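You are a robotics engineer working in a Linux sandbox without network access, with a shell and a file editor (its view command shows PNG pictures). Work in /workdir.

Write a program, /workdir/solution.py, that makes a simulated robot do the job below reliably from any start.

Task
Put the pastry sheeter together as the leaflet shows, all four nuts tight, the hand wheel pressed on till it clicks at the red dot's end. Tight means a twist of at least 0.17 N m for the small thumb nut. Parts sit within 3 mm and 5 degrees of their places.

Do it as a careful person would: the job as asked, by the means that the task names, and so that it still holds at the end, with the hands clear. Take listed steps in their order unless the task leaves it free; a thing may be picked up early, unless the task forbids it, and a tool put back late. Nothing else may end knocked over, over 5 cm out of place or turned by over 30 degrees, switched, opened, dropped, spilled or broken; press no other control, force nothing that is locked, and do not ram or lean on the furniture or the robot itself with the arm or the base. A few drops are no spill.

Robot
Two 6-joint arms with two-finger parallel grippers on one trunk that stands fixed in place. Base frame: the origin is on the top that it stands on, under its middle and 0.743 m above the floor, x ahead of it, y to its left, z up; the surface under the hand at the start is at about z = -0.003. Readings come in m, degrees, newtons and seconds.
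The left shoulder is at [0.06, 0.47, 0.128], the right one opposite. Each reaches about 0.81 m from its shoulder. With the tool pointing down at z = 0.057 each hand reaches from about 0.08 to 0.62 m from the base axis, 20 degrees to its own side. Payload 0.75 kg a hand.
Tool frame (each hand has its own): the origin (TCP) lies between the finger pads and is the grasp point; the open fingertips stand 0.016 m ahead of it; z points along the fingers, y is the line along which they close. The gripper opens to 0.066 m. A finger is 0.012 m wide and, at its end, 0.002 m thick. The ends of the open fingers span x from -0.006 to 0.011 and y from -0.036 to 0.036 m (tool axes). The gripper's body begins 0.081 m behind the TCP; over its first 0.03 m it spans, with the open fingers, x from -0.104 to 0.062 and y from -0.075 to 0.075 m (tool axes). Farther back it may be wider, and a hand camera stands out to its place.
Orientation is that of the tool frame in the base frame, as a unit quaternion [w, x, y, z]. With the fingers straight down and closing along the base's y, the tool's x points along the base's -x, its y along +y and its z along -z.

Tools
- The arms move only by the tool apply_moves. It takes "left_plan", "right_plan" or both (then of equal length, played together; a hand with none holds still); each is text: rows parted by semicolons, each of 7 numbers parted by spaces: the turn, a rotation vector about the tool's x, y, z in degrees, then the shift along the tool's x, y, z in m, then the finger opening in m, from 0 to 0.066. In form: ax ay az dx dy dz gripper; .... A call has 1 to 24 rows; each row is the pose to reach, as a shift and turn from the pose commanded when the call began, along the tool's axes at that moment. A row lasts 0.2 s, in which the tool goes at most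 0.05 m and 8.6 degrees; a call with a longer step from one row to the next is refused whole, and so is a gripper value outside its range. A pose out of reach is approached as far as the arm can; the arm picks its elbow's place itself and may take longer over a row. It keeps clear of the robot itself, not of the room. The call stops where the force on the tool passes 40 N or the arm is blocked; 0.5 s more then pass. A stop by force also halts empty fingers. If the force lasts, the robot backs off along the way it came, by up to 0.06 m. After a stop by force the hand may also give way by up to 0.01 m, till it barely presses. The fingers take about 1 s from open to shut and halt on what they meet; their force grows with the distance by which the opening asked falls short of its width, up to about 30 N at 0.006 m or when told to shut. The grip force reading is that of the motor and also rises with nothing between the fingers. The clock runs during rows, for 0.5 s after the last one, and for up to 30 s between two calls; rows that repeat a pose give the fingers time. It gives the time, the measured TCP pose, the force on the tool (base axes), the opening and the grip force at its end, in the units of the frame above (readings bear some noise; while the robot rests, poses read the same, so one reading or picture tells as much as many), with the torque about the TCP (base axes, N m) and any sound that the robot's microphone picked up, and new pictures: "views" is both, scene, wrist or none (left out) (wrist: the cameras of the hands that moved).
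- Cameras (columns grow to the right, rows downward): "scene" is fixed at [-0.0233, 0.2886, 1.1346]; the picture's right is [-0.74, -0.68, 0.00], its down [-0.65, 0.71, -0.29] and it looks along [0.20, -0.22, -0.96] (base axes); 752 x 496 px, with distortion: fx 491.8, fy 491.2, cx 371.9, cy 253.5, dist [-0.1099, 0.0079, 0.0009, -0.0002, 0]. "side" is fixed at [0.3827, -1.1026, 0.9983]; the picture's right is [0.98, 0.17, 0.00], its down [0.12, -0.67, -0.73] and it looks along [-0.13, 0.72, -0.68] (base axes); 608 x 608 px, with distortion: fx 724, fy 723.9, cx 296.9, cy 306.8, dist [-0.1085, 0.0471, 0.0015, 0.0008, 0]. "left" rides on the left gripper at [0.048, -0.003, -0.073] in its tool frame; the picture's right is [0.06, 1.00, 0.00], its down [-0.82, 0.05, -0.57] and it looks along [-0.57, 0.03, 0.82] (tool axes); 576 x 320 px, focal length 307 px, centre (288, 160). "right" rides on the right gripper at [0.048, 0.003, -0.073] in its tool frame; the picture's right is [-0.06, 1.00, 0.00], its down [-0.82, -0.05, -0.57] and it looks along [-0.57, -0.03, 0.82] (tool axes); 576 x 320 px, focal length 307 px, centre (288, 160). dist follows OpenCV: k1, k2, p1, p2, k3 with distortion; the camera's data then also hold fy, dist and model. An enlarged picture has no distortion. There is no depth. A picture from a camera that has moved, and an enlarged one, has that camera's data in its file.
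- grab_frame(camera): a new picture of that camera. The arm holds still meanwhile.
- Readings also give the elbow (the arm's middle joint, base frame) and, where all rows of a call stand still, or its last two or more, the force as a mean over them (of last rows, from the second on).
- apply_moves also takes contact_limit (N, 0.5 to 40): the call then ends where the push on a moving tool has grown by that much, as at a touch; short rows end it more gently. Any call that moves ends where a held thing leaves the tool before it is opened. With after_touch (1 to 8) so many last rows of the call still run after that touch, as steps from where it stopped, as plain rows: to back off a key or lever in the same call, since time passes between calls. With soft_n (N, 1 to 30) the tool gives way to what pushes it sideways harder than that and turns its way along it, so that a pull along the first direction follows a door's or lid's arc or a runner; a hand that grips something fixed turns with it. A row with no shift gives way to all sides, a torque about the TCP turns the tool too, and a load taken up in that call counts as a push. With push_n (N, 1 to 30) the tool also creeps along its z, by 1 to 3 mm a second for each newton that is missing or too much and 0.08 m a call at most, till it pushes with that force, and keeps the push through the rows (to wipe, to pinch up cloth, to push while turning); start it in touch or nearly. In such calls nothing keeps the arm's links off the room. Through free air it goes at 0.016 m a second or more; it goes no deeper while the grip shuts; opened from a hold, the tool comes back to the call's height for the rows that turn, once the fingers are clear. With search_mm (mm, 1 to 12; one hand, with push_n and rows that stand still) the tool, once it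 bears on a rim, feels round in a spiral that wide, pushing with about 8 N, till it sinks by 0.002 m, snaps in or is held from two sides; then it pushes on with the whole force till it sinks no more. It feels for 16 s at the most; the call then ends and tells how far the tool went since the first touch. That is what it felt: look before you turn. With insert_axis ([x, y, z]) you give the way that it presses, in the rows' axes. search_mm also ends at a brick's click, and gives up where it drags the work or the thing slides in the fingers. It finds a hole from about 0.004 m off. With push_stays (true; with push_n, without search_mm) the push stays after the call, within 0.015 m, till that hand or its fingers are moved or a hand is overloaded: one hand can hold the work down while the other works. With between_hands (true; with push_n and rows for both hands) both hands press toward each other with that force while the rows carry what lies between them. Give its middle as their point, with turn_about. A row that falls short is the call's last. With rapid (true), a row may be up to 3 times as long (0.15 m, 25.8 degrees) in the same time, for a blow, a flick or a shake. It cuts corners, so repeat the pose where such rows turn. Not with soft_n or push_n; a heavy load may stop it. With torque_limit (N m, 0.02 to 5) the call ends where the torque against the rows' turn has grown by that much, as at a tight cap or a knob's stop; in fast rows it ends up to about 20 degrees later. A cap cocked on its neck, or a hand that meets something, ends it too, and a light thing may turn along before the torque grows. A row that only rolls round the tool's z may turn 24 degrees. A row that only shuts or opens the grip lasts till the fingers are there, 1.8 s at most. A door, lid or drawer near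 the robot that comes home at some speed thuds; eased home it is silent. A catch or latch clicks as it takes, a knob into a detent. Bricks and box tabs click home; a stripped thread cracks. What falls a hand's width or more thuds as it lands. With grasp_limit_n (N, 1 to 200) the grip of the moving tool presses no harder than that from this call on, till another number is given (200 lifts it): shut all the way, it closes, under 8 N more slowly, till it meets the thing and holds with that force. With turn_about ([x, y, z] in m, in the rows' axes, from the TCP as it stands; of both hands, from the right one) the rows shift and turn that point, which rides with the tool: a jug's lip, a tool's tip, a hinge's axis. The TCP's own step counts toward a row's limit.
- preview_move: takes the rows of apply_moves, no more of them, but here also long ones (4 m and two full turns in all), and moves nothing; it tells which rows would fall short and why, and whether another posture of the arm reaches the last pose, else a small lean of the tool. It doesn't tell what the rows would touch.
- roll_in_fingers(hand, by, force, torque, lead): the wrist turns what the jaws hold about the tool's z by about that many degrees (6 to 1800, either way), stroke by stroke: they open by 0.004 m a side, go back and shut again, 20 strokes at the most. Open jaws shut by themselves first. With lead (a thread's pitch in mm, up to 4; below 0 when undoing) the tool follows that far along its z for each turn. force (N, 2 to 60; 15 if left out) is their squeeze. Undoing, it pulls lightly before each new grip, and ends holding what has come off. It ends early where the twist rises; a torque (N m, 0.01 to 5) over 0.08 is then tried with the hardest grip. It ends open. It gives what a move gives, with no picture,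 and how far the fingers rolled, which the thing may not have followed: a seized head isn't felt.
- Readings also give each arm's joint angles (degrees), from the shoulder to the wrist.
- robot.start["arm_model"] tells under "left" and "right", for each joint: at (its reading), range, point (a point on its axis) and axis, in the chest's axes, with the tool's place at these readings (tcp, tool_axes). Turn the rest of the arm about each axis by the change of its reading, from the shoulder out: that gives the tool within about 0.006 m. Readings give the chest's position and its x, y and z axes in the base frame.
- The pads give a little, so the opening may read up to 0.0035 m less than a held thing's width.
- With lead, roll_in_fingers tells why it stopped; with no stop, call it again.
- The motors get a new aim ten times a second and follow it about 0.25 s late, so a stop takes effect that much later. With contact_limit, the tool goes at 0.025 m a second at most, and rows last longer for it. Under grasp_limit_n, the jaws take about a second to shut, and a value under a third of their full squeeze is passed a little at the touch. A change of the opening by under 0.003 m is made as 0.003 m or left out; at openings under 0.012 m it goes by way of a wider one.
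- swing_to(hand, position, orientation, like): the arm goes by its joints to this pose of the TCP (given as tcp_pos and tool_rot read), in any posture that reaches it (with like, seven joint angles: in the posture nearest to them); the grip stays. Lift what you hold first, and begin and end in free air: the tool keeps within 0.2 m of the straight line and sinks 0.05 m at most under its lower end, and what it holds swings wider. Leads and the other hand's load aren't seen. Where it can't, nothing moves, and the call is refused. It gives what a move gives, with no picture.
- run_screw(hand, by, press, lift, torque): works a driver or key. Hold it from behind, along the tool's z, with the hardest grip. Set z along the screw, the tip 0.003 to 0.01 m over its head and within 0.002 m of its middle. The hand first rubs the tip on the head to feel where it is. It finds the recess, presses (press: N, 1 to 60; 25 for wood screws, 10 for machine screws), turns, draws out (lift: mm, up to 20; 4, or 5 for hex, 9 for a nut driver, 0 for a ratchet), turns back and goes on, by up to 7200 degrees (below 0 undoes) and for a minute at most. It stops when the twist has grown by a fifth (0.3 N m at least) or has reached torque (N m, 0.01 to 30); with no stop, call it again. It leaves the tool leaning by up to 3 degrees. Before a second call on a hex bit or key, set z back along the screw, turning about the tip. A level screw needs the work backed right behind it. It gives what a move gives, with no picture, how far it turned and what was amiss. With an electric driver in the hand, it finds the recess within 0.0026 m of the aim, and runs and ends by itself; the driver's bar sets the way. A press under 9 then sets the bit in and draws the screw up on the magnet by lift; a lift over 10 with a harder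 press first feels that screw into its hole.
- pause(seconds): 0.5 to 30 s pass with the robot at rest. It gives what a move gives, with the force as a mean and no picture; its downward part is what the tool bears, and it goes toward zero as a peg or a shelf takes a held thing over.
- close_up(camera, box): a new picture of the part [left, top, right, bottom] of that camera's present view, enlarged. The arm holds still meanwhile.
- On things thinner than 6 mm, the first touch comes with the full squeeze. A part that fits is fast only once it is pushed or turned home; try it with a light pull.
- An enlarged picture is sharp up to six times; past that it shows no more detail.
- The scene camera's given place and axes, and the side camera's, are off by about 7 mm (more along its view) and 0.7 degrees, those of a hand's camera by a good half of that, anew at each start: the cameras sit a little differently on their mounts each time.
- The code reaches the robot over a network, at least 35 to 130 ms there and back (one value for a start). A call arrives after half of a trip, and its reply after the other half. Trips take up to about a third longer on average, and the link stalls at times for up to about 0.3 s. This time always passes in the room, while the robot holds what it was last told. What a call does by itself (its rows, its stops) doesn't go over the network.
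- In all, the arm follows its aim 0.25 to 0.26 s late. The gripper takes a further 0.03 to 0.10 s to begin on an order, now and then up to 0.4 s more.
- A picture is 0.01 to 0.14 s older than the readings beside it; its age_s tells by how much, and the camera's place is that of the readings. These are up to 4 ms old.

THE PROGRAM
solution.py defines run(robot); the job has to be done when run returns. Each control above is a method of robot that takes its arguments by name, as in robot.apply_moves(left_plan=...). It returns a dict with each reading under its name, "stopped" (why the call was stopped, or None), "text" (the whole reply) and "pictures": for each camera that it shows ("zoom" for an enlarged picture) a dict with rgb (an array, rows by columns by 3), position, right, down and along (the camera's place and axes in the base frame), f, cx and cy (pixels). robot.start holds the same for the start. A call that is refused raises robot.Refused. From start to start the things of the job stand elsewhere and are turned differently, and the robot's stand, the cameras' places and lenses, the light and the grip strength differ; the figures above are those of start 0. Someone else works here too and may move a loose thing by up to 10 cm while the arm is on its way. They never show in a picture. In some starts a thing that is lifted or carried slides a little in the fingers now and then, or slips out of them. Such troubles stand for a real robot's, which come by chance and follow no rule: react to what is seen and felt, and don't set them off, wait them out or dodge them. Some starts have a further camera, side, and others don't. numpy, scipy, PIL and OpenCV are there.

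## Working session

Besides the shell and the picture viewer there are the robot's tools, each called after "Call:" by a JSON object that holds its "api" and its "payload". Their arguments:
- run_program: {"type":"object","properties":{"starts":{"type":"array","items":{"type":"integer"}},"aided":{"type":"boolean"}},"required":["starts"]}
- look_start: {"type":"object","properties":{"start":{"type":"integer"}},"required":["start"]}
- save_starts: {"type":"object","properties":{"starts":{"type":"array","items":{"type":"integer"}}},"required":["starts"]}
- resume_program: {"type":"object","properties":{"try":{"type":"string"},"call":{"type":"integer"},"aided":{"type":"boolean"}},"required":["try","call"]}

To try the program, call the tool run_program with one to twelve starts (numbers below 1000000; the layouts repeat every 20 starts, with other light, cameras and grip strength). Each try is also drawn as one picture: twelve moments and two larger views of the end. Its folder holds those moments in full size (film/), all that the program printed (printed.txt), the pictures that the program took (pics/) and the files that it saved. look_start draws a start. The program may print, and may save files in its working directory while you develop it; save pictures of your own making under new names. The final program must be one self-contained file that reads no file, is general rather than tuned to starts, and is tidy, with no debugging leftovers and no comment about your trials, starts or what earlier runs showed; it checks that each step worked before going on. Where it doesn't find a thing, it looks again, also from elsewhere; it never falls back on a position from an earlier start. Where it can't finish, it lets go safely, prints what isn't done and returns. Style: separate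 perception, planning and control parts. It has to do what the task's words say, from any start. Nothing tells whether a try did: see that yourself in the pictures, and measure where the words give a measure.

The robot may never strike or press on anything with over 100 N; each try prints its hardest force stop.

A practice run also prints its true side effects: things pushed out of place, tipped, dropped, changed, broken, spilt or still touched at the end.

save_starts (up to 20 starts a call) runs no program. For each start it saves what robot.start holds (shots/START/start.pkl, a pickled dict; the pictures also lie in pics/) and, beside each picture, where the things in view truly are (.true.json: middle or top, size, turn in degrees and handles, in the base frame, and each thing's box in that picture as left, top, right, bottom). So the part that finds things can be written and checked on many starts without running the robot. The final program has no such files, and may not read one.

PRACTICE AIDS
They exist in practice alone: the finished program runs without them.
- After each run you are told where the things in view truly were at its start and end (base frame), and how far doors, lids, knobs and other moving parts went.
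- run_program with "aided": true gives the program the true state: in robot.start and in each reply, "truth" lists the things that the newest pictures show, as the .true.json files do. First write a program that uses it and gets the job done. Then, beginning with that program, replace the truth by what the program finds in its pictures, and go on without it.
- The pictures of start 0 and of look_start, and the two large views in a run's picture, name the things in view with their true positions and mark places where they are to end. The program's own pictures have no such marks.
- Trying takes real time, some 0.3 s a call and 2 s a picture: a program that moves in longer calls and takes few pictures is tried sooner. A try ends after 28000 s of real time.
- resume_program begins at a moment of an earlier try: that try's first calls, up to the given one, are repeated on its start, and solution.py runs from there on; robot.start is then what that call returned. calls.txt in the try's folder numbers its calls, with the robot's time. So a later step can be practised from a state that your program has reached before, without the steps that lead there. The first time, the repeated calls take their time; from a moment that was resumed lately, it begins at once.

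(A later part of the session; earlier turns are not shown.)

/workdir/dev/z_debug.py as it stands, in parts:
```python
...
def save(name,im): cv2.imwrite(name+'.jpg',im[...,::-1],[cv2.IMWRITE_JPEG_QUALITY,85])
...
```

```bash
cd /workdir && sed -n 140,252p src/c_rkit.py; grep -n "def seat_beliefs" -A12 src/*.py; grep -n "class Watch" -A75 src/f_eyes.py
```

```text
    def __init__(self, scale):
        self.scale = scale

    def shape(self, kind):
        return shape_of(kind, self.scale)

    def sized(self, T):
        return pose(T[:3, :3], self.scale * T[:3, 3])

    @functools.lru_cache(maxsize=None)
    def grips(self, kind):
        """The grips in which nothing but the pads touches the part."""
        grips = [replace(grip, tool=self.sized(grip.tool) @ shift(-FINGERTIP), width=grip.width * self.scale)
                 for grip in PARTS[kind].grips]
        return [grip for grip in grips
                if self.shape(kind).gap_to(hand_at(grip.width + 4 * MM), grip.tool, 2 * MM) > 1 * MM]

    def twins(self, kind):
        return [self.sized(T) for T in PARTS[kind].twins]

    def ways_round(self, kind):
        return [self.sized(T) for T in PARTS[kind].ways_round or PARTS[kind].twins]

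    def is_home(self, thing, seat):
        """Whether a part is in its seat, with a little to spare on the 3 mm and 5 degrees allowed."""
        turns = self.ways_round(thing.kind)
        steps = [to_step(inverse(seat @ T) @ thing.where)[:3] * np.less(PARTS[thing.kind].play[:3], 30) for T in turns]
        middle = np.mean([moved(T, thing.shape.middle) for T in turns], 0)
        return (np.linalg.norm(moved(thing.where, middle) - moved(seat, middle)) < 2.2 * MM
                and np.linalg.norm(steps, axis=1).min() < 3.5 * DEG)

    def lie(self, kind, face):
        """The pose in which a part lies with this turn on a level of zero."""
        return shift(-moved(face, self.shape(kind).points)[:, 2].min() * EZ) @ face


@dataclass(eq=False)
class Thing:
    kind: str
    shape: Shape
    where: np.ndarray   # in the room; in the frame once it is seated
    doubt: float = 6.0  # mm
    proof: float = 0.0  # how much speaks for its lying this way round
    fast: bool = False  # whether it has been screwed tight or has clicked home
    propped: bool = False   # whether it has fallen onto something, and so need not lie level

    @property
    def middle(self):
        return moved(self.where, self.shape.middle)

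    @property
    def top(self):
        return np.r_[self.middle[:2], moved(self.where, self.shape.points)[:, 2].max()]


class World:
    """What is known of the table and the things on it."""

    def __init__(self):
        self.level = -0.005     # of the table's top
        self.outward, self.extent = np.array([EX, EY, -EY]), np.array([0.6, 0.555, 0.555])     # known to be free of walls
        self.kit = self.frame = self.leaflet = None
        self.frame_is_sure = True
        self.loose, self.stands, self.seated = [], [], []
        self.last_seen = {}     # for each kind, where a hand last dealt with it
        self.mishaps = []       # tool poses at which a step has failed
        self.doubted = []       # places where what seemed the wanted part could not be picked up

    def assembly(self, but=None):
        return [(self.frame.shape, SAME)] + [(thing.shape, thing.where) for thing in self.seated if thing is not but]

    def add(self, thing):
        (self.stands if thing.kind in STANDS else self.loose).append(thing)
        farthest = (moved(thing.where, thing.shape.points) @ self.outward.T).max(0)
        self.extent = np.maximum(self.extent, farthest + (0.015, 0.04, 0.04))

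    def forget(self, thing):
        for things in (self.loose, self.stands, self.seated):
            if thing in things:
                things.remove(thing)

    def doubt(self, things):
        """These may have been mistaken for parts; the next search passes over them."""
        for thing in things:
            self.forget(thing)
            self.doubted.append(thing.middle)

    def has_room_for(self, thing, error):
        """Whether a thing, seen with this error, can truly be there and is not one that is known already."""
        height = moved(thing.where, thing.shape.points)[:, 2].min() - self.level
        return min(self.room_round(thing), height) > -error and all(
            np.linalg.norm(moved(where, shape.middle) - thing.middle) > 9 * MM
            for shape, where, _ in self.bodies() if shape is thing.shape)

    def room_round(self, thing):
        """The gap to a thing's neighbours, which are given the benefit of the doubt."""
        back = inverse(thing.where)
        return min(thing.shape.gap_to(shape, back @ where, 10 * MM) + min(2 * berth, 4 * MM)
                   for shape, where, berth in [*self.bodies(), fixtures()[0]])

    def missing(self, kind):
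        return len(PARTS[kind].seats) - sum(thing.kind == kind for thing in self.loose + self.seated)

    def bodies(self, but=None):
        """The shape and pose of everything but one thing, and the berth to give it."""
        bodies = [(thing.shape, thing.where, thing.doubt * MM)
                  for thing in self.loose + self.stands + [self.leaflet] if thing not in (but, None)]
        if self.frame not in (but, None):
            bodies += [(shape, self.frame.where @ T, 0.5 * MM) for shape, T in self.assembly(but)]
        return bodies


src/f_eyes.py:326:def seat_beliefs(place, farthest):
src/f_eyes.py-327-    """A part is taken to be in its place unless a picture speaks clearly for its having stuck on the way."""
src/f_eyes.py-328-    return [Belief(place, spread(0.7, 0.6))] + [Belief(shift(far * EZ) @ place, spread(3, 1.5), -0.12)
src/f_eyes.py-329-                                                for far in np.arange(4 * MM, farthest + 6 * MM, 5 * MM)]
src/f_eyes.py-330-
src/f_eyes.py-331-
src/f_eyes.py-332-@dataclass(eq=False)
src/f_eyes.py-333-class View:
src/f_eyes.py-334-    """A picture of a part, and what may hide it."""
src/f_eyes.py-335-    picture: Picture
src/f_eyes.py-336-    shape: Shape
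src/f_eyes.py-337-    screens: list
src/f_eyes.py-338-
356:class Watch:
357-    """The camera of a hand at rest, trained on the frame. All poses here are in the frame."""
358-
359-    def __init__(self, eyes, arm):
360-        self.eyes, self.arm, self.world = eyes, arm, eyes.world
361-        frame, wide = self.world.frame, eyes.hand_picture(arm)
362-        close = eyes.close_to(arm, wide, moved(frame.where, frame.shape.points), 5)
363-        fit = eyes.sight_frame(arm, [wide, close], frame.where, 2.5)
364-        if fit.score < FRAME_SEEN:
365-            self.world.frame_is_sure = False
366-            raise Setback("the frame is not where it was")
367-        self.wide = wide.taken_from(inverse(fit.where) @ wide.camera)
368-
369-    def look(self, thing, where, screens):
370-        """A view of a part that is about here, trued up by the frame beside it."""
371-        picture = self.eyes.close_to(self.arm, self.wide, moved(where, thing.shape.points), 25)
372-        screens, rest = screens + fingers_in(picture, self.arm), self.world.assembly(but=thing)
373-        nudge = fit_edges([picture], rest, SAME, spread((0.03, 0.03, 0.3), (0.5, 0.5, 0.2)),
374-                          screens + [(thing.shape, where, 2 * MM)])
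375-        if nudge.strain > 1.5:
376-            self.wide = self.wide.taken_from(inverse(nudge.where) @ self.wide.camera)
377-            self.world.frame.where = levelled(self.world.frame.where @ nudge.where, self.world.frame.where)
378-        return View(picture.taken_from(inverse(nudge.where) @ picture.camera), thing.shape,
379-                    screens + [(shape, T, 0.0) for shape, T in rest])
380-
381-    def examine(self, thing, beliefs, screens):
382-        """Tries some beliefs of where a part sits; tells whether it is seen as one of them has it."""
383-        view = self.look(thing, thing.where, screens)
384-        tried = [view.refine(belief, belief.doubt) for belief in beliefs]
385-        best = max(tried, key=lambda belief: belief.score * min(1, belief.count / (0.7 * tried[0].count + 1)))
386-        if best.score > 0.27:
387-            thing.where = best.where
388-        return best.score > 0.27
389-
390-
```

```bash
cd /workdir && cat > dev/fin.py <<'E'
import sys,glob,os,json
from PIL import Image,ImageDraw
run=int(sys.argv[1]); ds=sorted(glob.glob(f'runs/{run:03d}_start*'))
if sys.argv[2:]: ds=[d for d in ds if d.split('start')[1] in sys.argv[2:]]
for d in ds:
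    ps=sorted(glob.glob(d+'/pics/*.png'),key=lambda p:int(os.path.basename(p).split('_')[0]))
    print(d,[os.path.basename(p)[:-4] for p in ps[-8:]], Image.open(sorted(glob.glob(d+'/film/*'))[-1]).size)
E
python3 dev/fin.py 66; cat runs/066_start125/pics/998_right.json; sed -n 330,409p src/i_hand.py
```

```text
runs/066_start120 ['1611_left', '1612_zoom', '1617_left', '1618_zoom', '1620_left', '1621_zoom', '1633_left', '1634_zoom'] (640, 400)
runs/066_start121 ['1665_right', '1666_zoom', '1668_right', '1669_zoom', '1671_right', '1672_zoom', '1681_right', '1682_zoom'] (640, 400)
runs/066_start122 ['1637_right', '1638_zoom', '1644_right', '1645_zoom', '1647_right', '1648_zoom', '1659_right', '1660_zoom'] (640, 400)
runs/066_start123 ['1741_left', '1742_zoom', '1748_left', '1749_zoom', '1751_left', '1752_zoom', '1764_left', '1765_zoom'] (640, 400)
runs/066_start124 ['1549_left', '1550_zoom', '1556_left', '1557_zoom', '1559_left', '1560_zoom', '1574_left', '1575_zoom'] (640, 400)
runs/066_start125 ['1518_right', '1519_zoom', '1525_right', '1526_zoom', '1528_right', '1529_zoom', '1538_right', '1539_zoom'] (640, 400)
runs/066_start126 ['1629_right', '1630_zoom', '1635_right', '1636_zoom', '1638_right', '1639_zoom', '1648_right', '1649_zoom'] (640, 400)
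runs/066_start127 ['1509_right', '1510_zoom', '1512_right', '1513_zoom', '1515_right', '1516_zoom', '1524_right', '1525_zoom'] (640, 400)
runs/066_start128 ['1538_right', '1539_zoom', '1541_right', '1542_zoom', '1544_right', '1545_zoom', '1554_right', '1555_zoom'] (640, 400)
runs/066_start129 ['1714_left', '1715_zoom', '1717_left', '1718_zoom', '1720_left', '1721_zoom', '1732_left', '1733_zoom'] (640, 400)
{"position": [0.3179, -0.0979, 0.2126], "right": [-0.9676, -0.2521, 0.0032], "down": [-0.2028, 0.7857, 0.5844], "along": [-0.1499, 0.5648, -0.8115], "f": 306.6, "cx": 288.0, "cy": 160.0, "age_s": 0.027}    def start_nut(self, step):
        self.line_up(step, [turn(EZ, -step.span / 2), turn(EZ, -step.span)])
        step.thing.where, self.arm.held = self.perch(step.where), None
        self.world.seated.append(step.thing)

    def return_to_nut(self, step):
        """Takes hold of a nut that is on its stud already."""
        arm, nut, above = self.arm, step.thing, step.where @ PARTS["nut"].way[0]
        arm.grip, arm.hold = step.grip, inverse(step.grip.tool)
        self.frame, self.twin = self.world.frame.where, step.twin
        arm.set_fingers(wider(arm.grip.width, 10 * MM))
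        arm.travel(self.room(), self.tool_for(above))
        poses = [above] + [step.where @ turn(EZ, -share * step.span) for share in (0, 0.5, 1)]
        self.post_watch(nut, poses, self.eyes.hand_picture(arm), spread(2, 2))
        self.nut_height(nut, step.where)
        self.sight_frame(2.5)
        arm.settle(self.tool_for(above))
        self.regrip(nut, step.span, True)

    def screw_down(self, step):
        arm, nut = self.arm, step.thing
        if self.run_down(nut, step.where, step.span):
            nut.where = step.where
            nut.fast = self.tighten(nut, step.span)
        arm.set_fingers(wider(arm.grip.width, 9 * MM))
        arm.move(backed_off(self.hand, arm.tool, 0.04))
        if not nut.fast:
            raise Setback("the nut does not get tight")

    def click_on(self, seat):
        """Presses the wheel home; tells whether it has clicked."""
        arm, first = self.arm, self.tool_for(seat)
        for newtons, slant in ((26, 0.65), (30, 0.35), (34, 0.65), (34, 0.35)):
            if arm.clicks or gap(self.tool_for(seat), first)[1] > 9:
                break
            self.steer(seat @ at(1, 0, 0), (30, 1.5, 1.5, 2, 1.2, 1.2), pace=0.002, touching=True)
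            arm.press(-self.frame[:3, 0], newtons * wheel_push(arm.tool, self.frame @ seat, slant), 15 * MM)
            self.measure(2.5)
        return arm.clicks > 0

    def enter(self, top, seat):
        """Starts the wheel on its shaft with a light push; tells whether that has worked."""
        inward = -self.frame[:3, 0]
        for newtons in (5, 7, 9):
            self.arm.move(self.tool_for(seat @ at(7, 0, 0)), pace=0.002, touching=True)
            self.arm.press(inward, newtons * inward, 4 * MM)
            if (inverse(seat) @ self.measure(2.5))[0, 3] < 9.5 * MM * self.world.kit.scale:
                return True
            self.steer(top, PARTS["wheel"].play)
        return False

    def slide_on(self, step):
        arm, wheel, seat = self.arm, step.thing, step.where
        arm.clicks = 0
        is_started, hold = self.enter(self.line_up(step), seat), arm.hold
        wheel.fast = is_started and self.click_on(seat)
        arm.hold = hold
        if not wheel.fast:
            raise self.back_out()
        tool = self.tool_for(seat)
        self.leave(seat @ step.twin)
        arm.move(tool, backed_off(self.hand, tool, 0.05), pace=0.006)

    def press_down(self, point, newtons, give):
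        """Presses with shut fingers on a point of the assembly, which may give so far."""
        arm, self.frame = self.arm, self.world.frame.where
        tool = pressing_pose(self.room(), self.hand, moved(self.frame, point))[1]
        if tool is None:
            raise Setback("the hand does not get to where it should press")
        tool = inverse(self.frame) @ tool
        arm.set_fingers(0.0)
        arm.travel(self.room(), raised(self.hand, self.frame @ tool, 0.015))
        for millimetres in (2.5, 1.2):
            self.sight_frame(millimetres)
            arm.settle(self.frame @ tool, 1.5 * MM)
        self.rebound, arm.clicks = shift(0.01 * EZ) @ arm.tool, 0
        arm.move(shift(-6 * MM * EZ) @ arm.tool, pace=0.002, touching=True)
        arm.press(-EZ, -newtons * EZ, give + 3 * MM)
```

```bash
cd /workdir && cat > dev/fin.py <<'E'
import sys,glob,os,json
import numpy as np
from PIL import Image,ImageDraw
run=int(sys.argv[1]); ds=sorted(glob.glob(f'runs/{run:03d}_start*'))
if sys.argv[3:]: ds=[d for d in ds if d.split('start')[1] in sys.argv[3:]]
H=300
M=Image.new('RGB',(540+540+400,H*len(ds)))
for i,d in enumerate(ds):
    ps=sorted(glob.glob(d+'/pics/*.png'),key=lambda p:int(os.path.basename(p).split('_')[0]))
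    last=[p for p in ps if 'zoom' not in p][-1]; hand=last.split('_')[-1][:-4]
    other=[p for p in ps if p.endswith(('left' if hand=='right' else 'right')+'.png')][-1]
    M.paste(Image.open(other).convert('RGB').resize((540,H),Image.LANCZOS),(0,H*i))
    z=Image.open(ps[-1]).convert('RGB'); z.thumbnail((540,H)); M.paste(z,(540,H*i))
    big=np.array(Image.open(d+'/film.png').convert('RGB')).astype(int)[600:,:640]
    m=(big[...,0]>220)&(big[...,1]<60)&(big[...,2]>220); ys,xs=np.nonzero(m); cx,cy=xs.mean(),ys.mean()
    f=Image.open(sorted(glob.glob(d+'/film/*'))[-1]).convert('RGB')
    M.paste(f.crop((int(cx-80),int(cy-60),int(cx+80),int(cy+60))).resize((400,H),Image.LANCZOS),(1080,H*i))
    ImageDraw.Draw(M).text((4,H*i+4),d.split('_')[1],fill=(255,255,0))
M.save(sys.argv[2])
E
python3 dev/fin.py 66 dev/fin_a.png 120 121 122 123 124; python3 dev/fin.py 66 dev/fin_b.png 125 126 127 128 129
```

```text
(no output)
```

View /workdir/dev/fin_a.png

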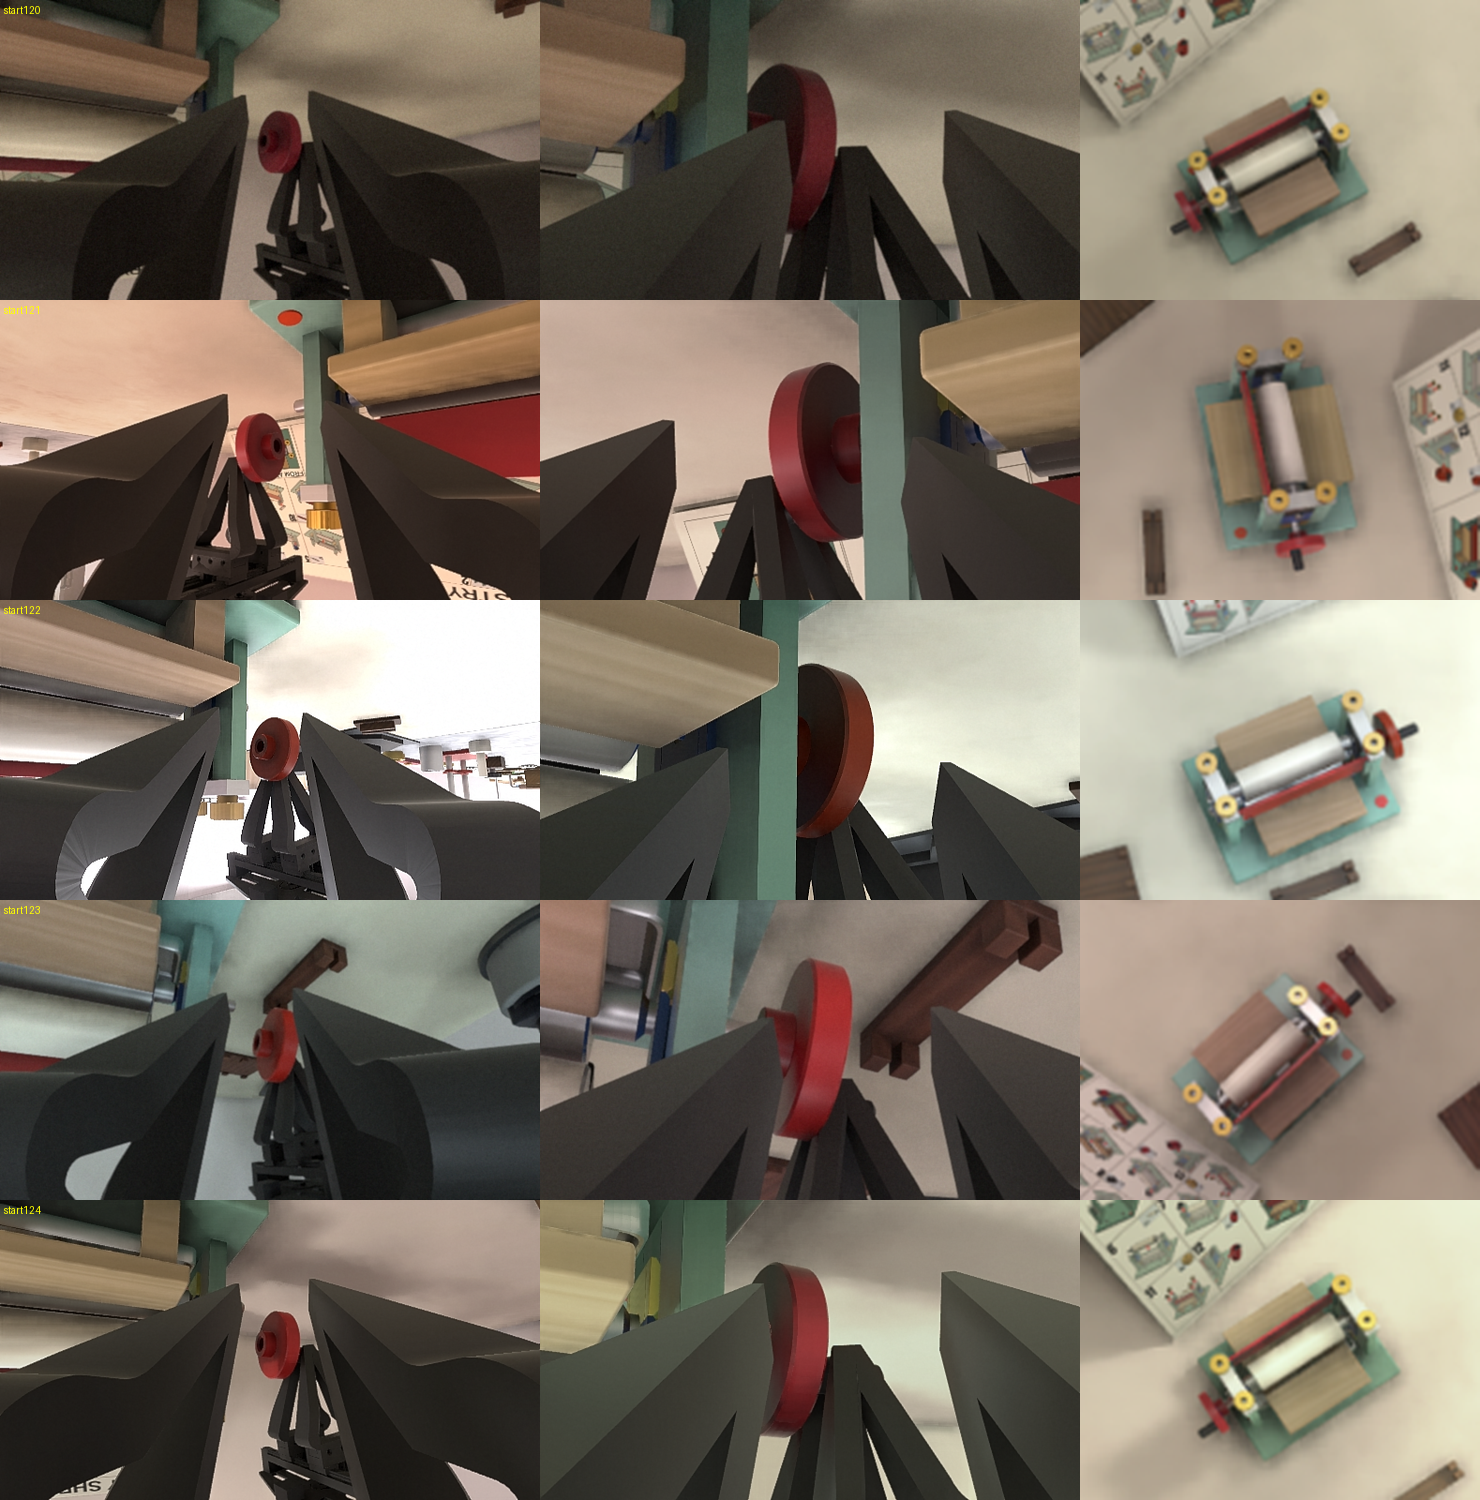

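View /workdir/dev/fin_b.png

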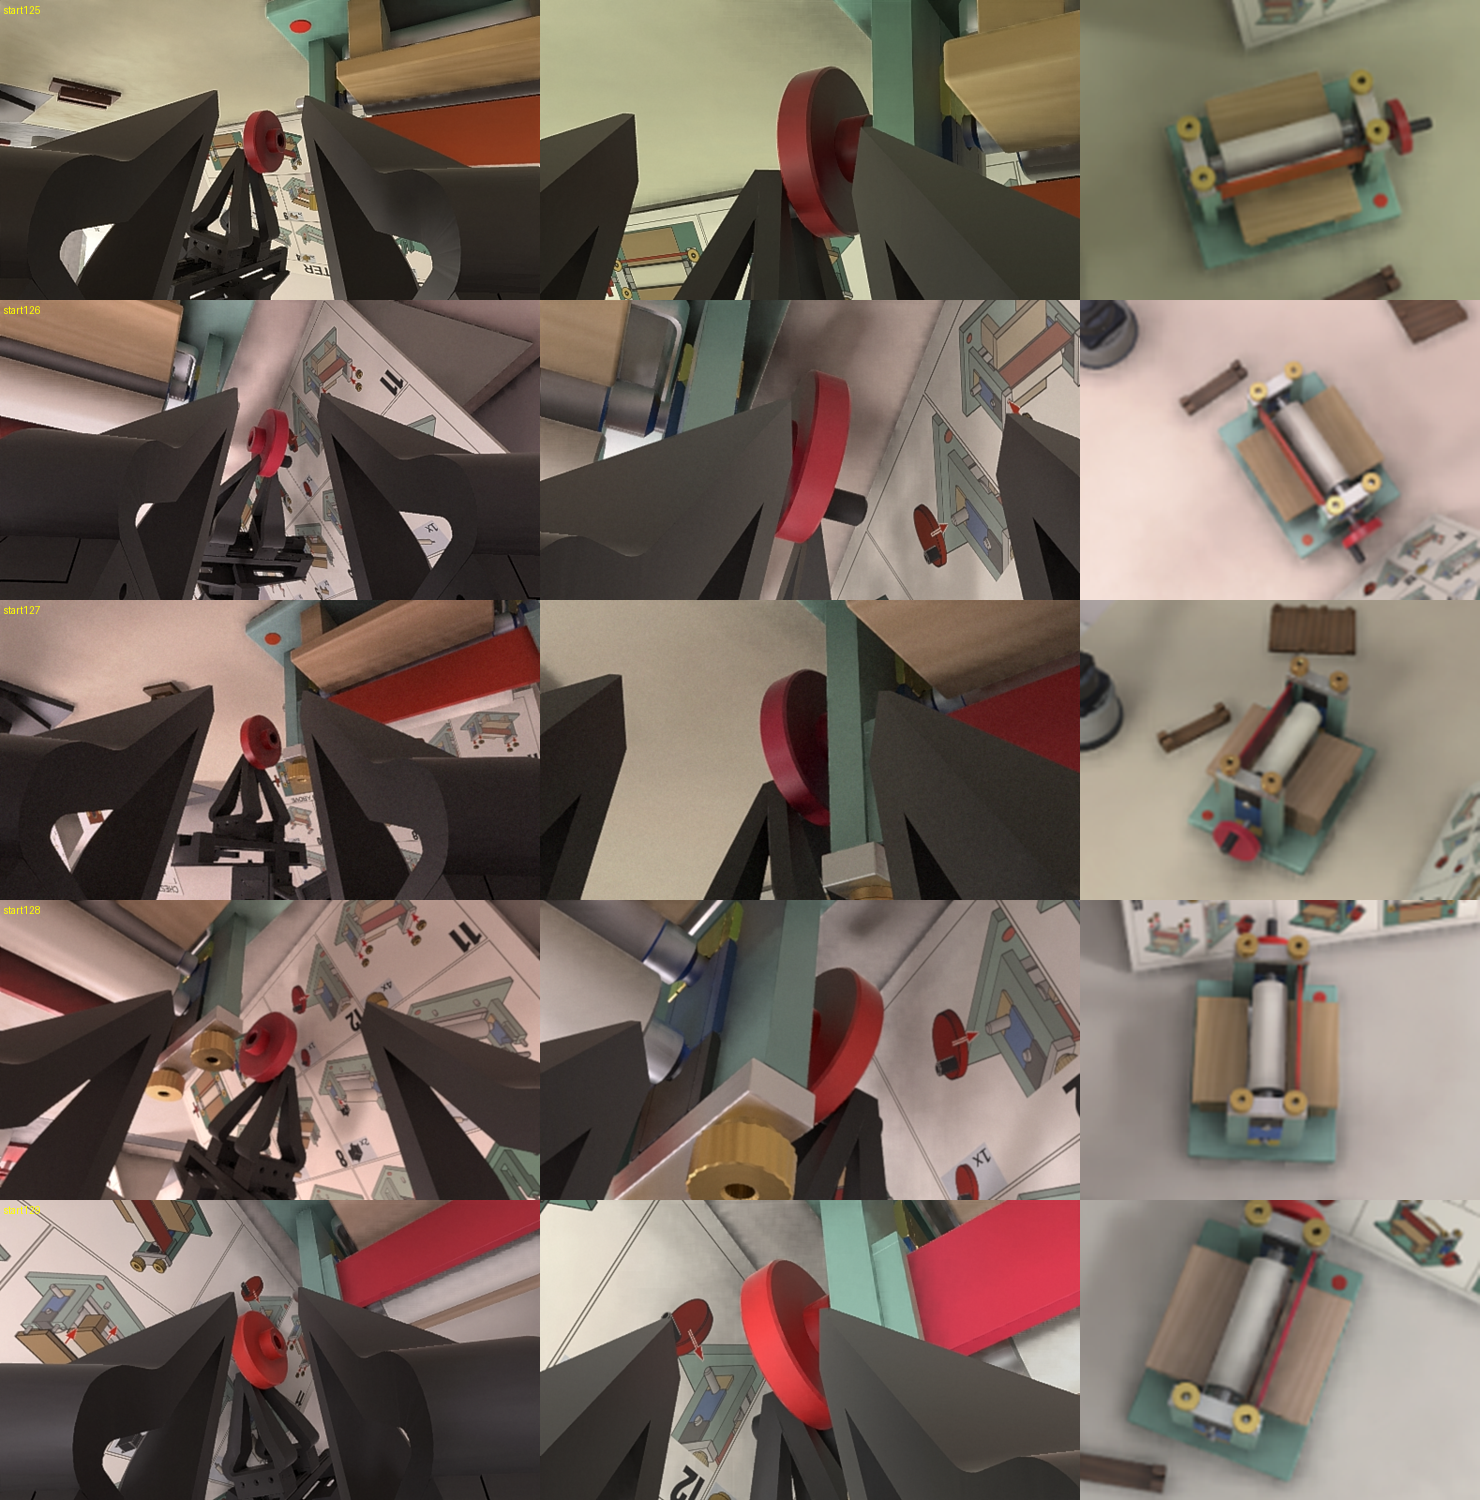

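```bash
cd /workdir && python3 - <<'E'
import glob,os
from PIL import Image,ImageDraw
d='runs/066_start125'
ps=sorted(glob.glob(d+'/pics/*.png'),key=lambda p:int(os.path.basename(p).split('_')[0]))
print([l.strip() for l in open(d+'/calls.txt')][175:260:5])
sel=[p for p in ps if 185<=int(os.path.basename(p).split('_')[0])<=290]
print(len(sel))
M=Image.new('RGB',(8*216,120*((len(sel)+7)//8)))
for i,p in enumerate(sel):
    z=Image.open(p).convert('RGB'); z.thumbnail((216,120)); M.paste(z,(i%8*216,i//8*120)); ImageDraw.Draw(M).text((i%8*216+2,i//8*120+2),os.path.basename(p)[:-4],fill=(255,255,0))
M.save('dev/pan125.png')
E
```

```text
['176 333.0 s apply_moves', '181 337.4 s apply_moves', '186 352.8 s apply_moves', '191 355.4 s apply_moves', '196 360.1 s close_up', '201 365.4 s grab_frame', '206 369.4 s apply_moves', '211 373.9 s apply_moves', '216 384.9 s grab_frame', '221 389.3 s apply_moves', '226 394.2 s apply_moves', '231 405.0 s grab_frame', '236 407.2 s grab_frame', '241 411.1 s apply_moves', '246 413.2 s close_up', '251 417.6 s grab_frame', '256 422.6 s apply_moves']
56
```

View /workdir/dev/pan125.png

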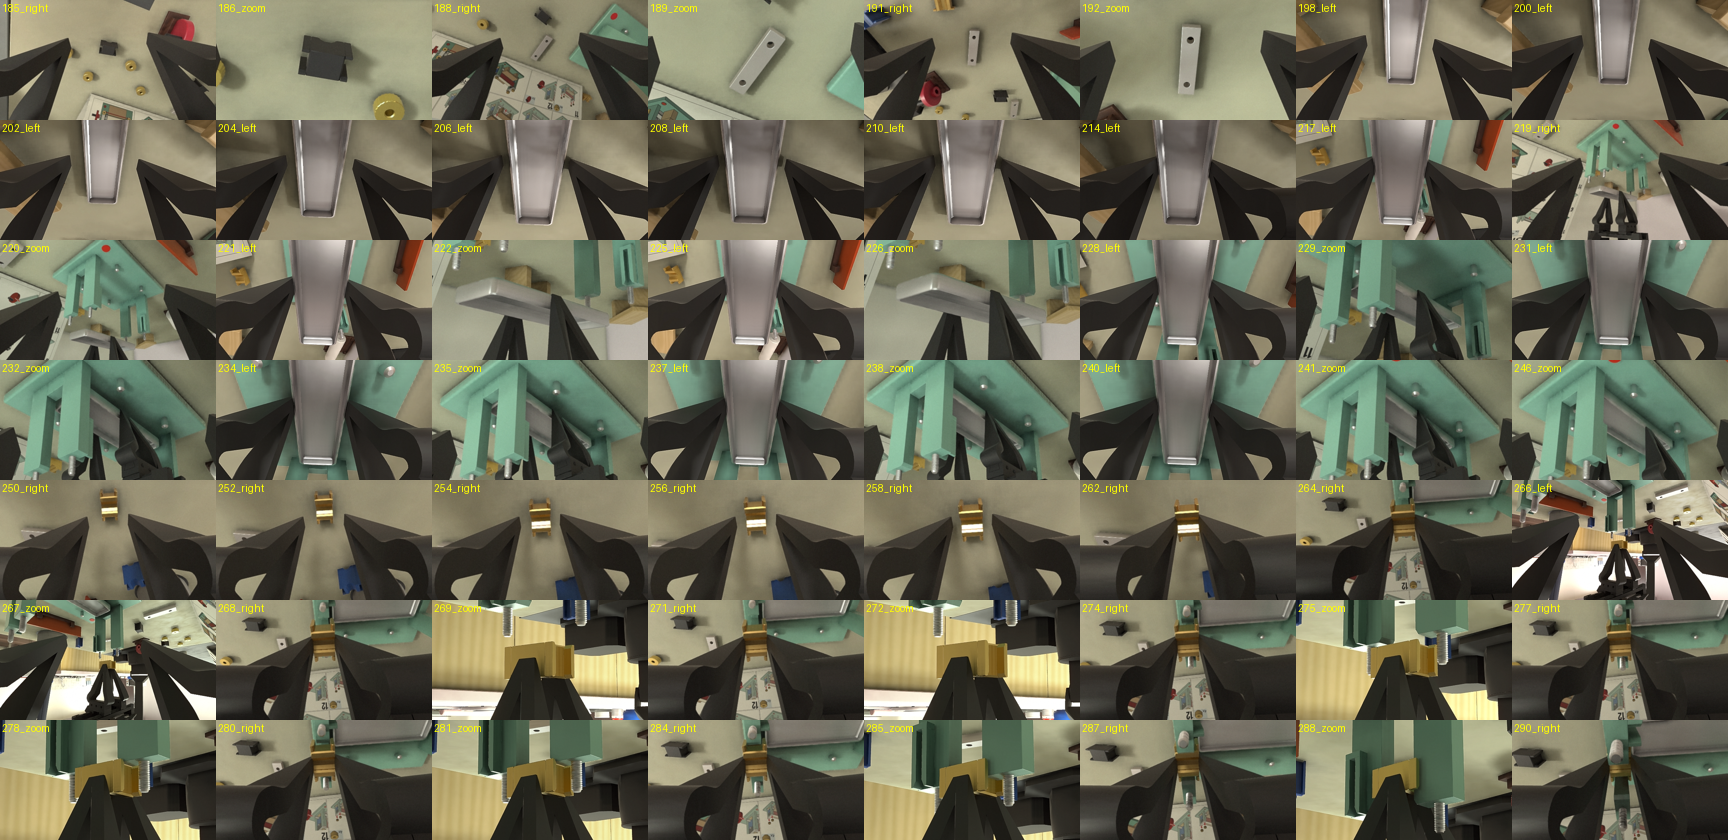

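```bash
cd /workdir && cat src/d_track.py
```

```text
# =============================================================================
# Perception
# =============================================================================

class Picture:
    """A picture without distortion, and the pose of the camera that took it."""

    def __init__(self, data, camera=None):
        self.rgb = np.ascontiguousarray(data["rgb"], np.uint8)
        self.f, self.centre = float(data["f"]), np.array([data["cx"], data["cy"]], float)
        self.size = np.array(self.rgb.shape[1::-1])
        self.lens = np.array([[self.f, 0, data["cx"]], [0, data.get("fy", self.f), data["cy"]],
                              [0, 0, 1]])
        self.distortion = np.asarray(data.get("dist", np.zeros(5)), float)
        if self.distortion.any():
            plain = self.lens.copy()
            plain[1, 1] = self.f
            self.rgb = cv2.undistort(self.rgb, self.lens, self.distortion, None, plain)
        axes = np.column_stack([data["right"], data["down"], data["along"]])
        self.told = pose(Rotation.from_matrix(axes).as_matrix(), data["position"])
        self.camera = self.told if camera is None else camera
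        self.tones = cv2.GaussianBlur(self.rgb.astype(np.float32) @ TONE_AXES, (0, 0), 0.7)
        self.seen = np.ones(self.rgb.shape[:2], bool)
        self._fields = {}

    def pixels(self, points):
        local = moved(inverse(self.camera), points)
        return self.centre + self.f * local[..., :2] / np.maximum(local[..., 2:], 1e-4)

    def taken_from(self, camera):
        other = copy.copy(self)
        other.camera = camera
        return other

    def rays(self, pixels):
        flat = (np.asarray(pixels, float) - self.centre) / self.f
        return np.concatenate([flat, np.ones_like(flat[..., :1])], -1) @ self.camera[:3, :3].T

    def on_level(self, pixels, z):
        rays, eye = self.rays(pixels), self.camera[:3, 3]
        return eye + rays * (z - eye[2]) / np.minimum(rays[..., 2:], -1e-6)

    def holds(self, pixels, margin=2):
        return ((pixels >= margin) & (pixels <= self.size - margin)).all(-1)

    def sample(self, image, pixels):
        grid = (np.asarray(pixels) - 0.5).astype(np.float32).reshape(len(pixels), -1, 2)
        values = cv2.remap(image, grid, None, cv2.INTER_LINEAR, borderMode=cv2.BORDER_REPLICATE)
        return values.reshape(np.shape(pixels)[:-1] + image.shape[2:])

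    def edge_field(self, cell):
        """For eight directions, how clearly an edge runs through each cell of pixels."""
        if cell not in self._fields:
            xx = yy = xy = 0
            for tone in cv2.split(self.tones):
                tone = cv2.GaussianBlur(tone, (0, 0), 0.5 + 0.15 * cell)
                dx, dy = (cv2.Sobel(tone, cv2.CV_32F, *order, scale=0.125) for order in ((1, 0), (0, 1)))
                xx, yy, xy = xx + dx * dx, yy + dy * dy, xy + dx * dy
            power = xx + yy + 1e-6
            clear = power / (power + max(2.0 ** 2, 6 * float(np.median(power))))
            layers = []
            for angle in np.arange(8) * np.pi / 4:
                agree = np.maximum((math.cos(angle) * (xx - yy) + math.sin(angle) * 2 * xy) / power, 0)
                layer = cv2.blur(clear * agree ** 2, (cell | 1, cell | 1))
                layers.append(layer[cell // 2::cell, cell // 2::cell].copy())
            self._fields[cell] = np.array(layers)
        return self._fields[cell]


# Brightness and two colour differences; colour counts more, as shadows have none.
TONE_AXES = np.array([[0.33, 0.8, 0.4], [0.34, -0.8, 0.4], [0.33, 0, -0.8]], np.float32)


def depth_doubt(picture, where, share=0.015):
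    """A thing that is a little larger and as much farther off looks the same."""
    sight = share * np.r_[0, 0, 0, moved(inverse(where), picture.camera[:3, 3])]
    return np.outer(sight, sight)


def visible_edges(picture, members, where, screens=()):
    """The edge points of a rigid group of (shape, pose in the group) that a picture
    shows past the screens, (shape, pose in the room); all in the group's axes."""
    eye = moved(inverse(where), picture.camera[:3, 3])
    blockers = [(shape, T, -0.05 * MM) for shape, T in members]
    blockers += [(shape, inverse(where) @ T, grown) for shape, T, grown in screens]
    found = []
    for index, (shape, T) in enumerate(members):
        points, tangents, rim = shape.outline(moved(inverse(T), eye))
        found.append(np.c_[moved(T, points), tangents @ T[:3, :3].T, rim, np.full(len(rim), index)])
    found = np.vstack(found)
    found = found[picture.holds(picture.pixels(moved(where, found[:, :3])), 3)]
    for index, (shape, T, grown) in enumerate(blockers):
        back = inverse(T)
        hidden = shape.hides(moved(back, found[:, :3]), moved(back, eye), grown)
        found = found[~hidden | (found[:, 7] == index)]
    return found[:, :3], found[:, 3:6], found[:, 6] > 0


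def drawn(picture, where, points, tangents):
    """Where edge points fall in a picture, and the edges' normals there."""
    pixels = picture.pixels(moved(where, points))
    along = unit(picture.pixels(moved(where, points + 0.1 * MM * tangents)) - pixels)
    return pixels, along[:, ::-1] * (1, -1)


def direction_bins(normals):
    return np.round(np.arctan2(normals[:, 1], normals[:, 0]) * 8 / np.pi).astype(int) % 8


def thinned(pixels, normals, cell):
    keys = np.floor(pixels / cell).astype(int) @ (8, 80000) + direction_bins(normals)
    return np.unique(keys, return_index=True)[1]


def worth_of(normals, rim):
    """Silhouettes count more than inner edges, and rare directions more than common ones."""
    alike = np.abs(normals @ normals.T) > 0.9
    worth = np.where(rim, 1.0, 0.5) / np.sqrt(alike.sum(1) + 3)
    return (worth * 0.75 * len(worth) / (worth.sum() + 1e-9)).astype(np.float32)


class Drawing:
    """The edge points of a model that a picture should show.

    A model is off by the same amount all along an edge, so all the points
    together count for no more than a few independent ones."""
    INDEPENDENT, MODEL_ERROR = 12, 0.15 * MM

    def __init__(self, picture, members, where, screens):
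        points, tangents, rim = visible_edges(picture, members, where, screens)
        pixels, normals = drawn(picture, where, points, tangents)
        keep = thinned(pixels, normals, 3)
        self.picture, self.points, self.rim = picture, points[keep], rim[keep]
        self.pixels, self.normals = pixels[keep], normals[keep]
        self.worth = worth_of(self.normals, self.rim)
        depths = moved(inverse(picture.camera) @ where, self.points)[:, 2]
        self.weights = (self.worth * self.INDEPENDENT / (self.worth.sum() + 25)
                        / (0.3 ** 2 + (self.MODEL_ERROR * picture.f / depths) ** 2))

    def shifts(self, where):
        """How far each point has gone across its edge, and how that changes with the pose."""
        to_camera = inverse(self.picture.camera) @ where
        local = moved(to_camera, self.points)
        flat = local[:, :2] / local[:, 2:]
        gone = ((self.picture.centre + self.picture.f * flat - self.pixels) * self.normals).sum(1)
        pull = np.c_[self.normals, -(flat * self.normals).sum(1)] * self.picture.f / local[:, 2:]
        pull = pull @ to_camera[:3, :3]
        return gone, np.c_[np.cross(self.points, pull), pull]

    def firmness(self, where):
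        slopes = self.shifts(where)[1]
        return slopes.T * self.weights @ slopes


class EdgeMatches(Drawing):
    """For each point of a drawing, the edges of the picture that lie near it."""
    CHOICES = 4

    def __init__(self, picture, members, where, screens, reach):
        super().__init__(picture, members, where, screens)
        self.offsets = self.clarity = np.zeros((0, self.CHOICES))
        if len(self.points):
            self._search(int(reach) + 2)

    def _search(self, reach):
        across = np.arange(-reach - 1, reach + 2)[None, :, None, None] * self.normals[:, None, None]
        tangents = (self.normals[:, ::-1] * (1, -1))[:, None, None]
        grid = self.pixels[:, None, None] + across + np.arange(-2, 3)[:, None] * tangents
        tones = self.picture.sample(self.picture.tones, grid)
        profile = tones.mean(2)
        slope = np.linalg.norm(profile[:, 2:] - profile[:, :-2], axis=2) / 2
        sideways = np.linalg.norm(tones[:, 1:-1, 3:].sum(2) - tones[:, 1:-1, :2].sum(2), axis=2) / 6
        before, here, after = slope[:, :-2], slope[:, 1:-1], slope[:, 2:]
        strongest = cv2.dilate(slope, np.ones((1, 7), np.uint8))[:, 1:-1]
        peak = (here > before) & (here >= after) & (here > 0.3 * strongest)
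        peak &= here > 2 * sideways[:, 1:-1]
        floor = max(1.5, 2.5 * np.quantile(slope, 0.3))
        clarity = peak * here ** 2 / (here ** 2 + floor ** 2) * np.sqrt(here / (strongest + 1e-6))
        offsets = np.arange(1 - reach, reach) + 0.5 * (after - before) / np.maximum(
            2 * here - before - after, 1e-6)
        best = np.argsort(-clarity, axis=1)[:, :self.CHOICES]
        self.clarity = np.take_along_axis(clarity, best, 1)
        self.offsets = np.where(self.clarity > 0, np.take_along_axis(offsets, best, 1), 99)

    def residuals(self, where, tolerance):
        """Each point's distance from its likeliest edge, the trust in that edge, and
        how the distance changes with a step of the pose."""
        gone, slopes = self.shifts(where)
        misses = self.offsets - gone[:, None]
        trust = self.clarity * np.exp(-0.5 * (misses / tolerance) ** 2)
        choice = np.arange(len(gone)), trust.argmax(1)
        return misses[choice], trust[choice], slopes

    def closure(self, where):
        """Cuts the outline into sectors, in which a long thing's ends count as much as its
        sides, and tells how well the weaker half of them agrees with the picture."""
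        pixels, trust = self.pixels[self.rim], self.residuals(where, 2.0)[1][self.rim]
        if len(trust) < 12:
            return 0.0
        rounded = np.linalg.svd(pixels - pixels.mean(0), full_matrices=False)[0]
        sectors = np.round(heading((rounded / (np.ptp(rounded, axis=0) + 1e-9)).T) / 45) % 8
        means = sorted(trust[sectors == sector].mean() for sector in set(sectors))
        return np.mean(means[:(len(means) + 1) // 2])


@dataclass(eq=False)
class Fit:
    where: np.ndarray
    covariance: np.ndarray  # in the pose's own axes
    score: float            # how well the edges agree, from 0 to 1
    closure: float          # the same for the weaker half of the outline
    count: int
    strain: float           # standard deviations from the prior


def fit_edges(pictures, members, prior, covariance, screens=(), start=None, reaches=(8, 4, 2)):
    """Pulls a model onto the edges of the pictures, against a Gaussian prior."""
    stiffness = np.linalg.inv(covariance)
    where = prior if start is None else start
    for reach in reaches:
        matches = [EdgeMatches(picture, members, where, screens, reach) for picture in pictures]
        weights = np.concatenate([match.weights for match in matches])
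        for tolerance in np.maximum(reach * np.array([0.6, 0.45, 0.35, 0.25]), 0.9):
            misses, trust, slopes = map(np.concatenate, zip(
                *(match.residuals(where, tolerance) for match in matches)))
            weighted = slopes.T * trust * weights * 2 / tolerance
            firmness = weighted @ slopes + stiffness
            stray = to_step(inverse(prior) @ where)
            where = where @ from_step(np.linalg.solve(firmness, weighted @ misses - stiffness @ stray))
    trust = np.concatenate([match.residuals(where, 1.0)[1] for match in matches])
    worth = np.concatenate([match.worth for match in matches])
    return Fit(where, np.linalg.inv(firmness), trust @ worth / (worth.sum() + 3),
               matches[0].closure(where), len(worth), np.sqrt(stray @ stiffness @ stray))


def slide(field, cell, steps, pixels, normals, worth):
    """Slides a drawing over a padded edge field; gives the score of each shift."""
    windows = np.lib.stride_tricks.sliding_window_view(field, (2 * steps + 1,) * 2, axis=(1, 2))
    columns, rows = np.clip(pixels // cell, 0, np.array(windows.shape[2:0:-1]) - 1).astype(int).T
    return np.tensordot(worth / (worth.sum() + 3), windows[direction_bins(normals), rows, columns], 1)


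def guesses(picture, members, prior, covariance, screens=(), count=3, most=150):
    """Searches a picture coarsely within three standard deviations of a prior pose.

    The drawing of the model is bent in the ways that the prior allows, and each
    bent drawing is slid over the picture. Gives the best (score, pose) pairs."""
    points, tangents, rim = visible_edges(picture, members, prior, screens)
    keep = thinned(*drawn(picture, prior, points, tangents), 3)
    keep = keep[::len(keep) // 250 + 1]
    if len(keep) < 10:
        return []
    points, tangents = points[keep], tangents[keep]
    pixels, normals = drawn(picture, prior, points, tangents)
    worth = worth_of(normals, rim[keep])
    root = np.linalg.cholesky(covariance)
    flow = np.stack([picture.pixels(moved(prior @ from_step(0.01 * step), points)) - pixels
                     for step in root.T], -1) / 0.01
    _, sizes, modes = np.linalg.svd((flow - flow.mean(0)).reshape(-1, 6), full_matrices=False)
    sizes = np.maximum(sizes / np.sqrt(len(points)), 1e-6)
    for cell in (2, 3, 4, 6, 8, 12):
        halves = np.minimum((2.5 * sizes / cell + 0.5).astype(int), 10)
        if np.prod(2 * halves + 1) <= most:
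            break
    grid = np.array(list(itertools.product(*(range(-half, half + 1) for half in halves))))
    grid = grid * cell / sizes
    steps = int(min(3 * np.linalg.norm(flow.mean(0), 2), 150) / cell) + 1
    field = np.pad(picture.edge_field(cell), ((0, 0), (steps, steps), (steps, steps)))
    tried = []
    for amounts in grid[np.linalg.norm(grid, axis=1) < 4]:
        bent, normals = drawn(picture, prior @ from_step(root @ (amounts @ modes)), points, tangents)
        _, score, _, peak = cv2.minMaxLoc(slide(field, cell, steps, bent, normals, worth))
        tried.append((score * (1 - 0.005 * amounts @ amounts), bent + cell * (np.array(peak) - steps)))
    chosen = []
    for score, aim in sorted(tried, key=lambda entry: -entry[0]):
        if len(chosen) < count and all(np.abs(aim - other).mean() > cell for _, other in chosen):
            chosen.append((score, aim))
    flow = flow.reshape(-1, 6)
    firmness = flow.T @ flow + 4 * cell ** 2 * np.eye(6)
    results = []
    for score, aim in chosen:
        amounts = np.zeros(6)
        for _ in range(4):
            miss = aim - picture.pixels(moved(prior @ from_step(root @ amounts), points))
            amounts += np.linalg.solve(firmness, flow.T @ miss.ravel() - 4 * cell ** 2 * amounts)
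        results.append((score, prior @ from_step(root @ amounts)))
    return results


def locate(pictures, members, prior, covariance, screens=(), count=3, most=150, slack=0, last=None):
    """The best fit of a model near a prior pose.

    The first picture serves the search, which is wider than the prior by the slack.
    The pose in which the model was last seen gets a try as well."""
    starts = [start for _, start in guesses(pictures[0], members, prior, covariance + slack, screens, count, most)]
    fits = [fit_edges(pictures[:1], members, prior, covariance + slack, screens, start, (6, 3))
            for start in starts + [prior if last is None else last]]
    best = max(fits, key=lambda fit: fit.score - 0.002 * fit.strain ** 2)
    reaches = (3, 2) if len(pictures) == 1 else (8, 4, 2)
    return fit_edges(pictures, members, prior, covariance, screens, best.where, reaches)
```

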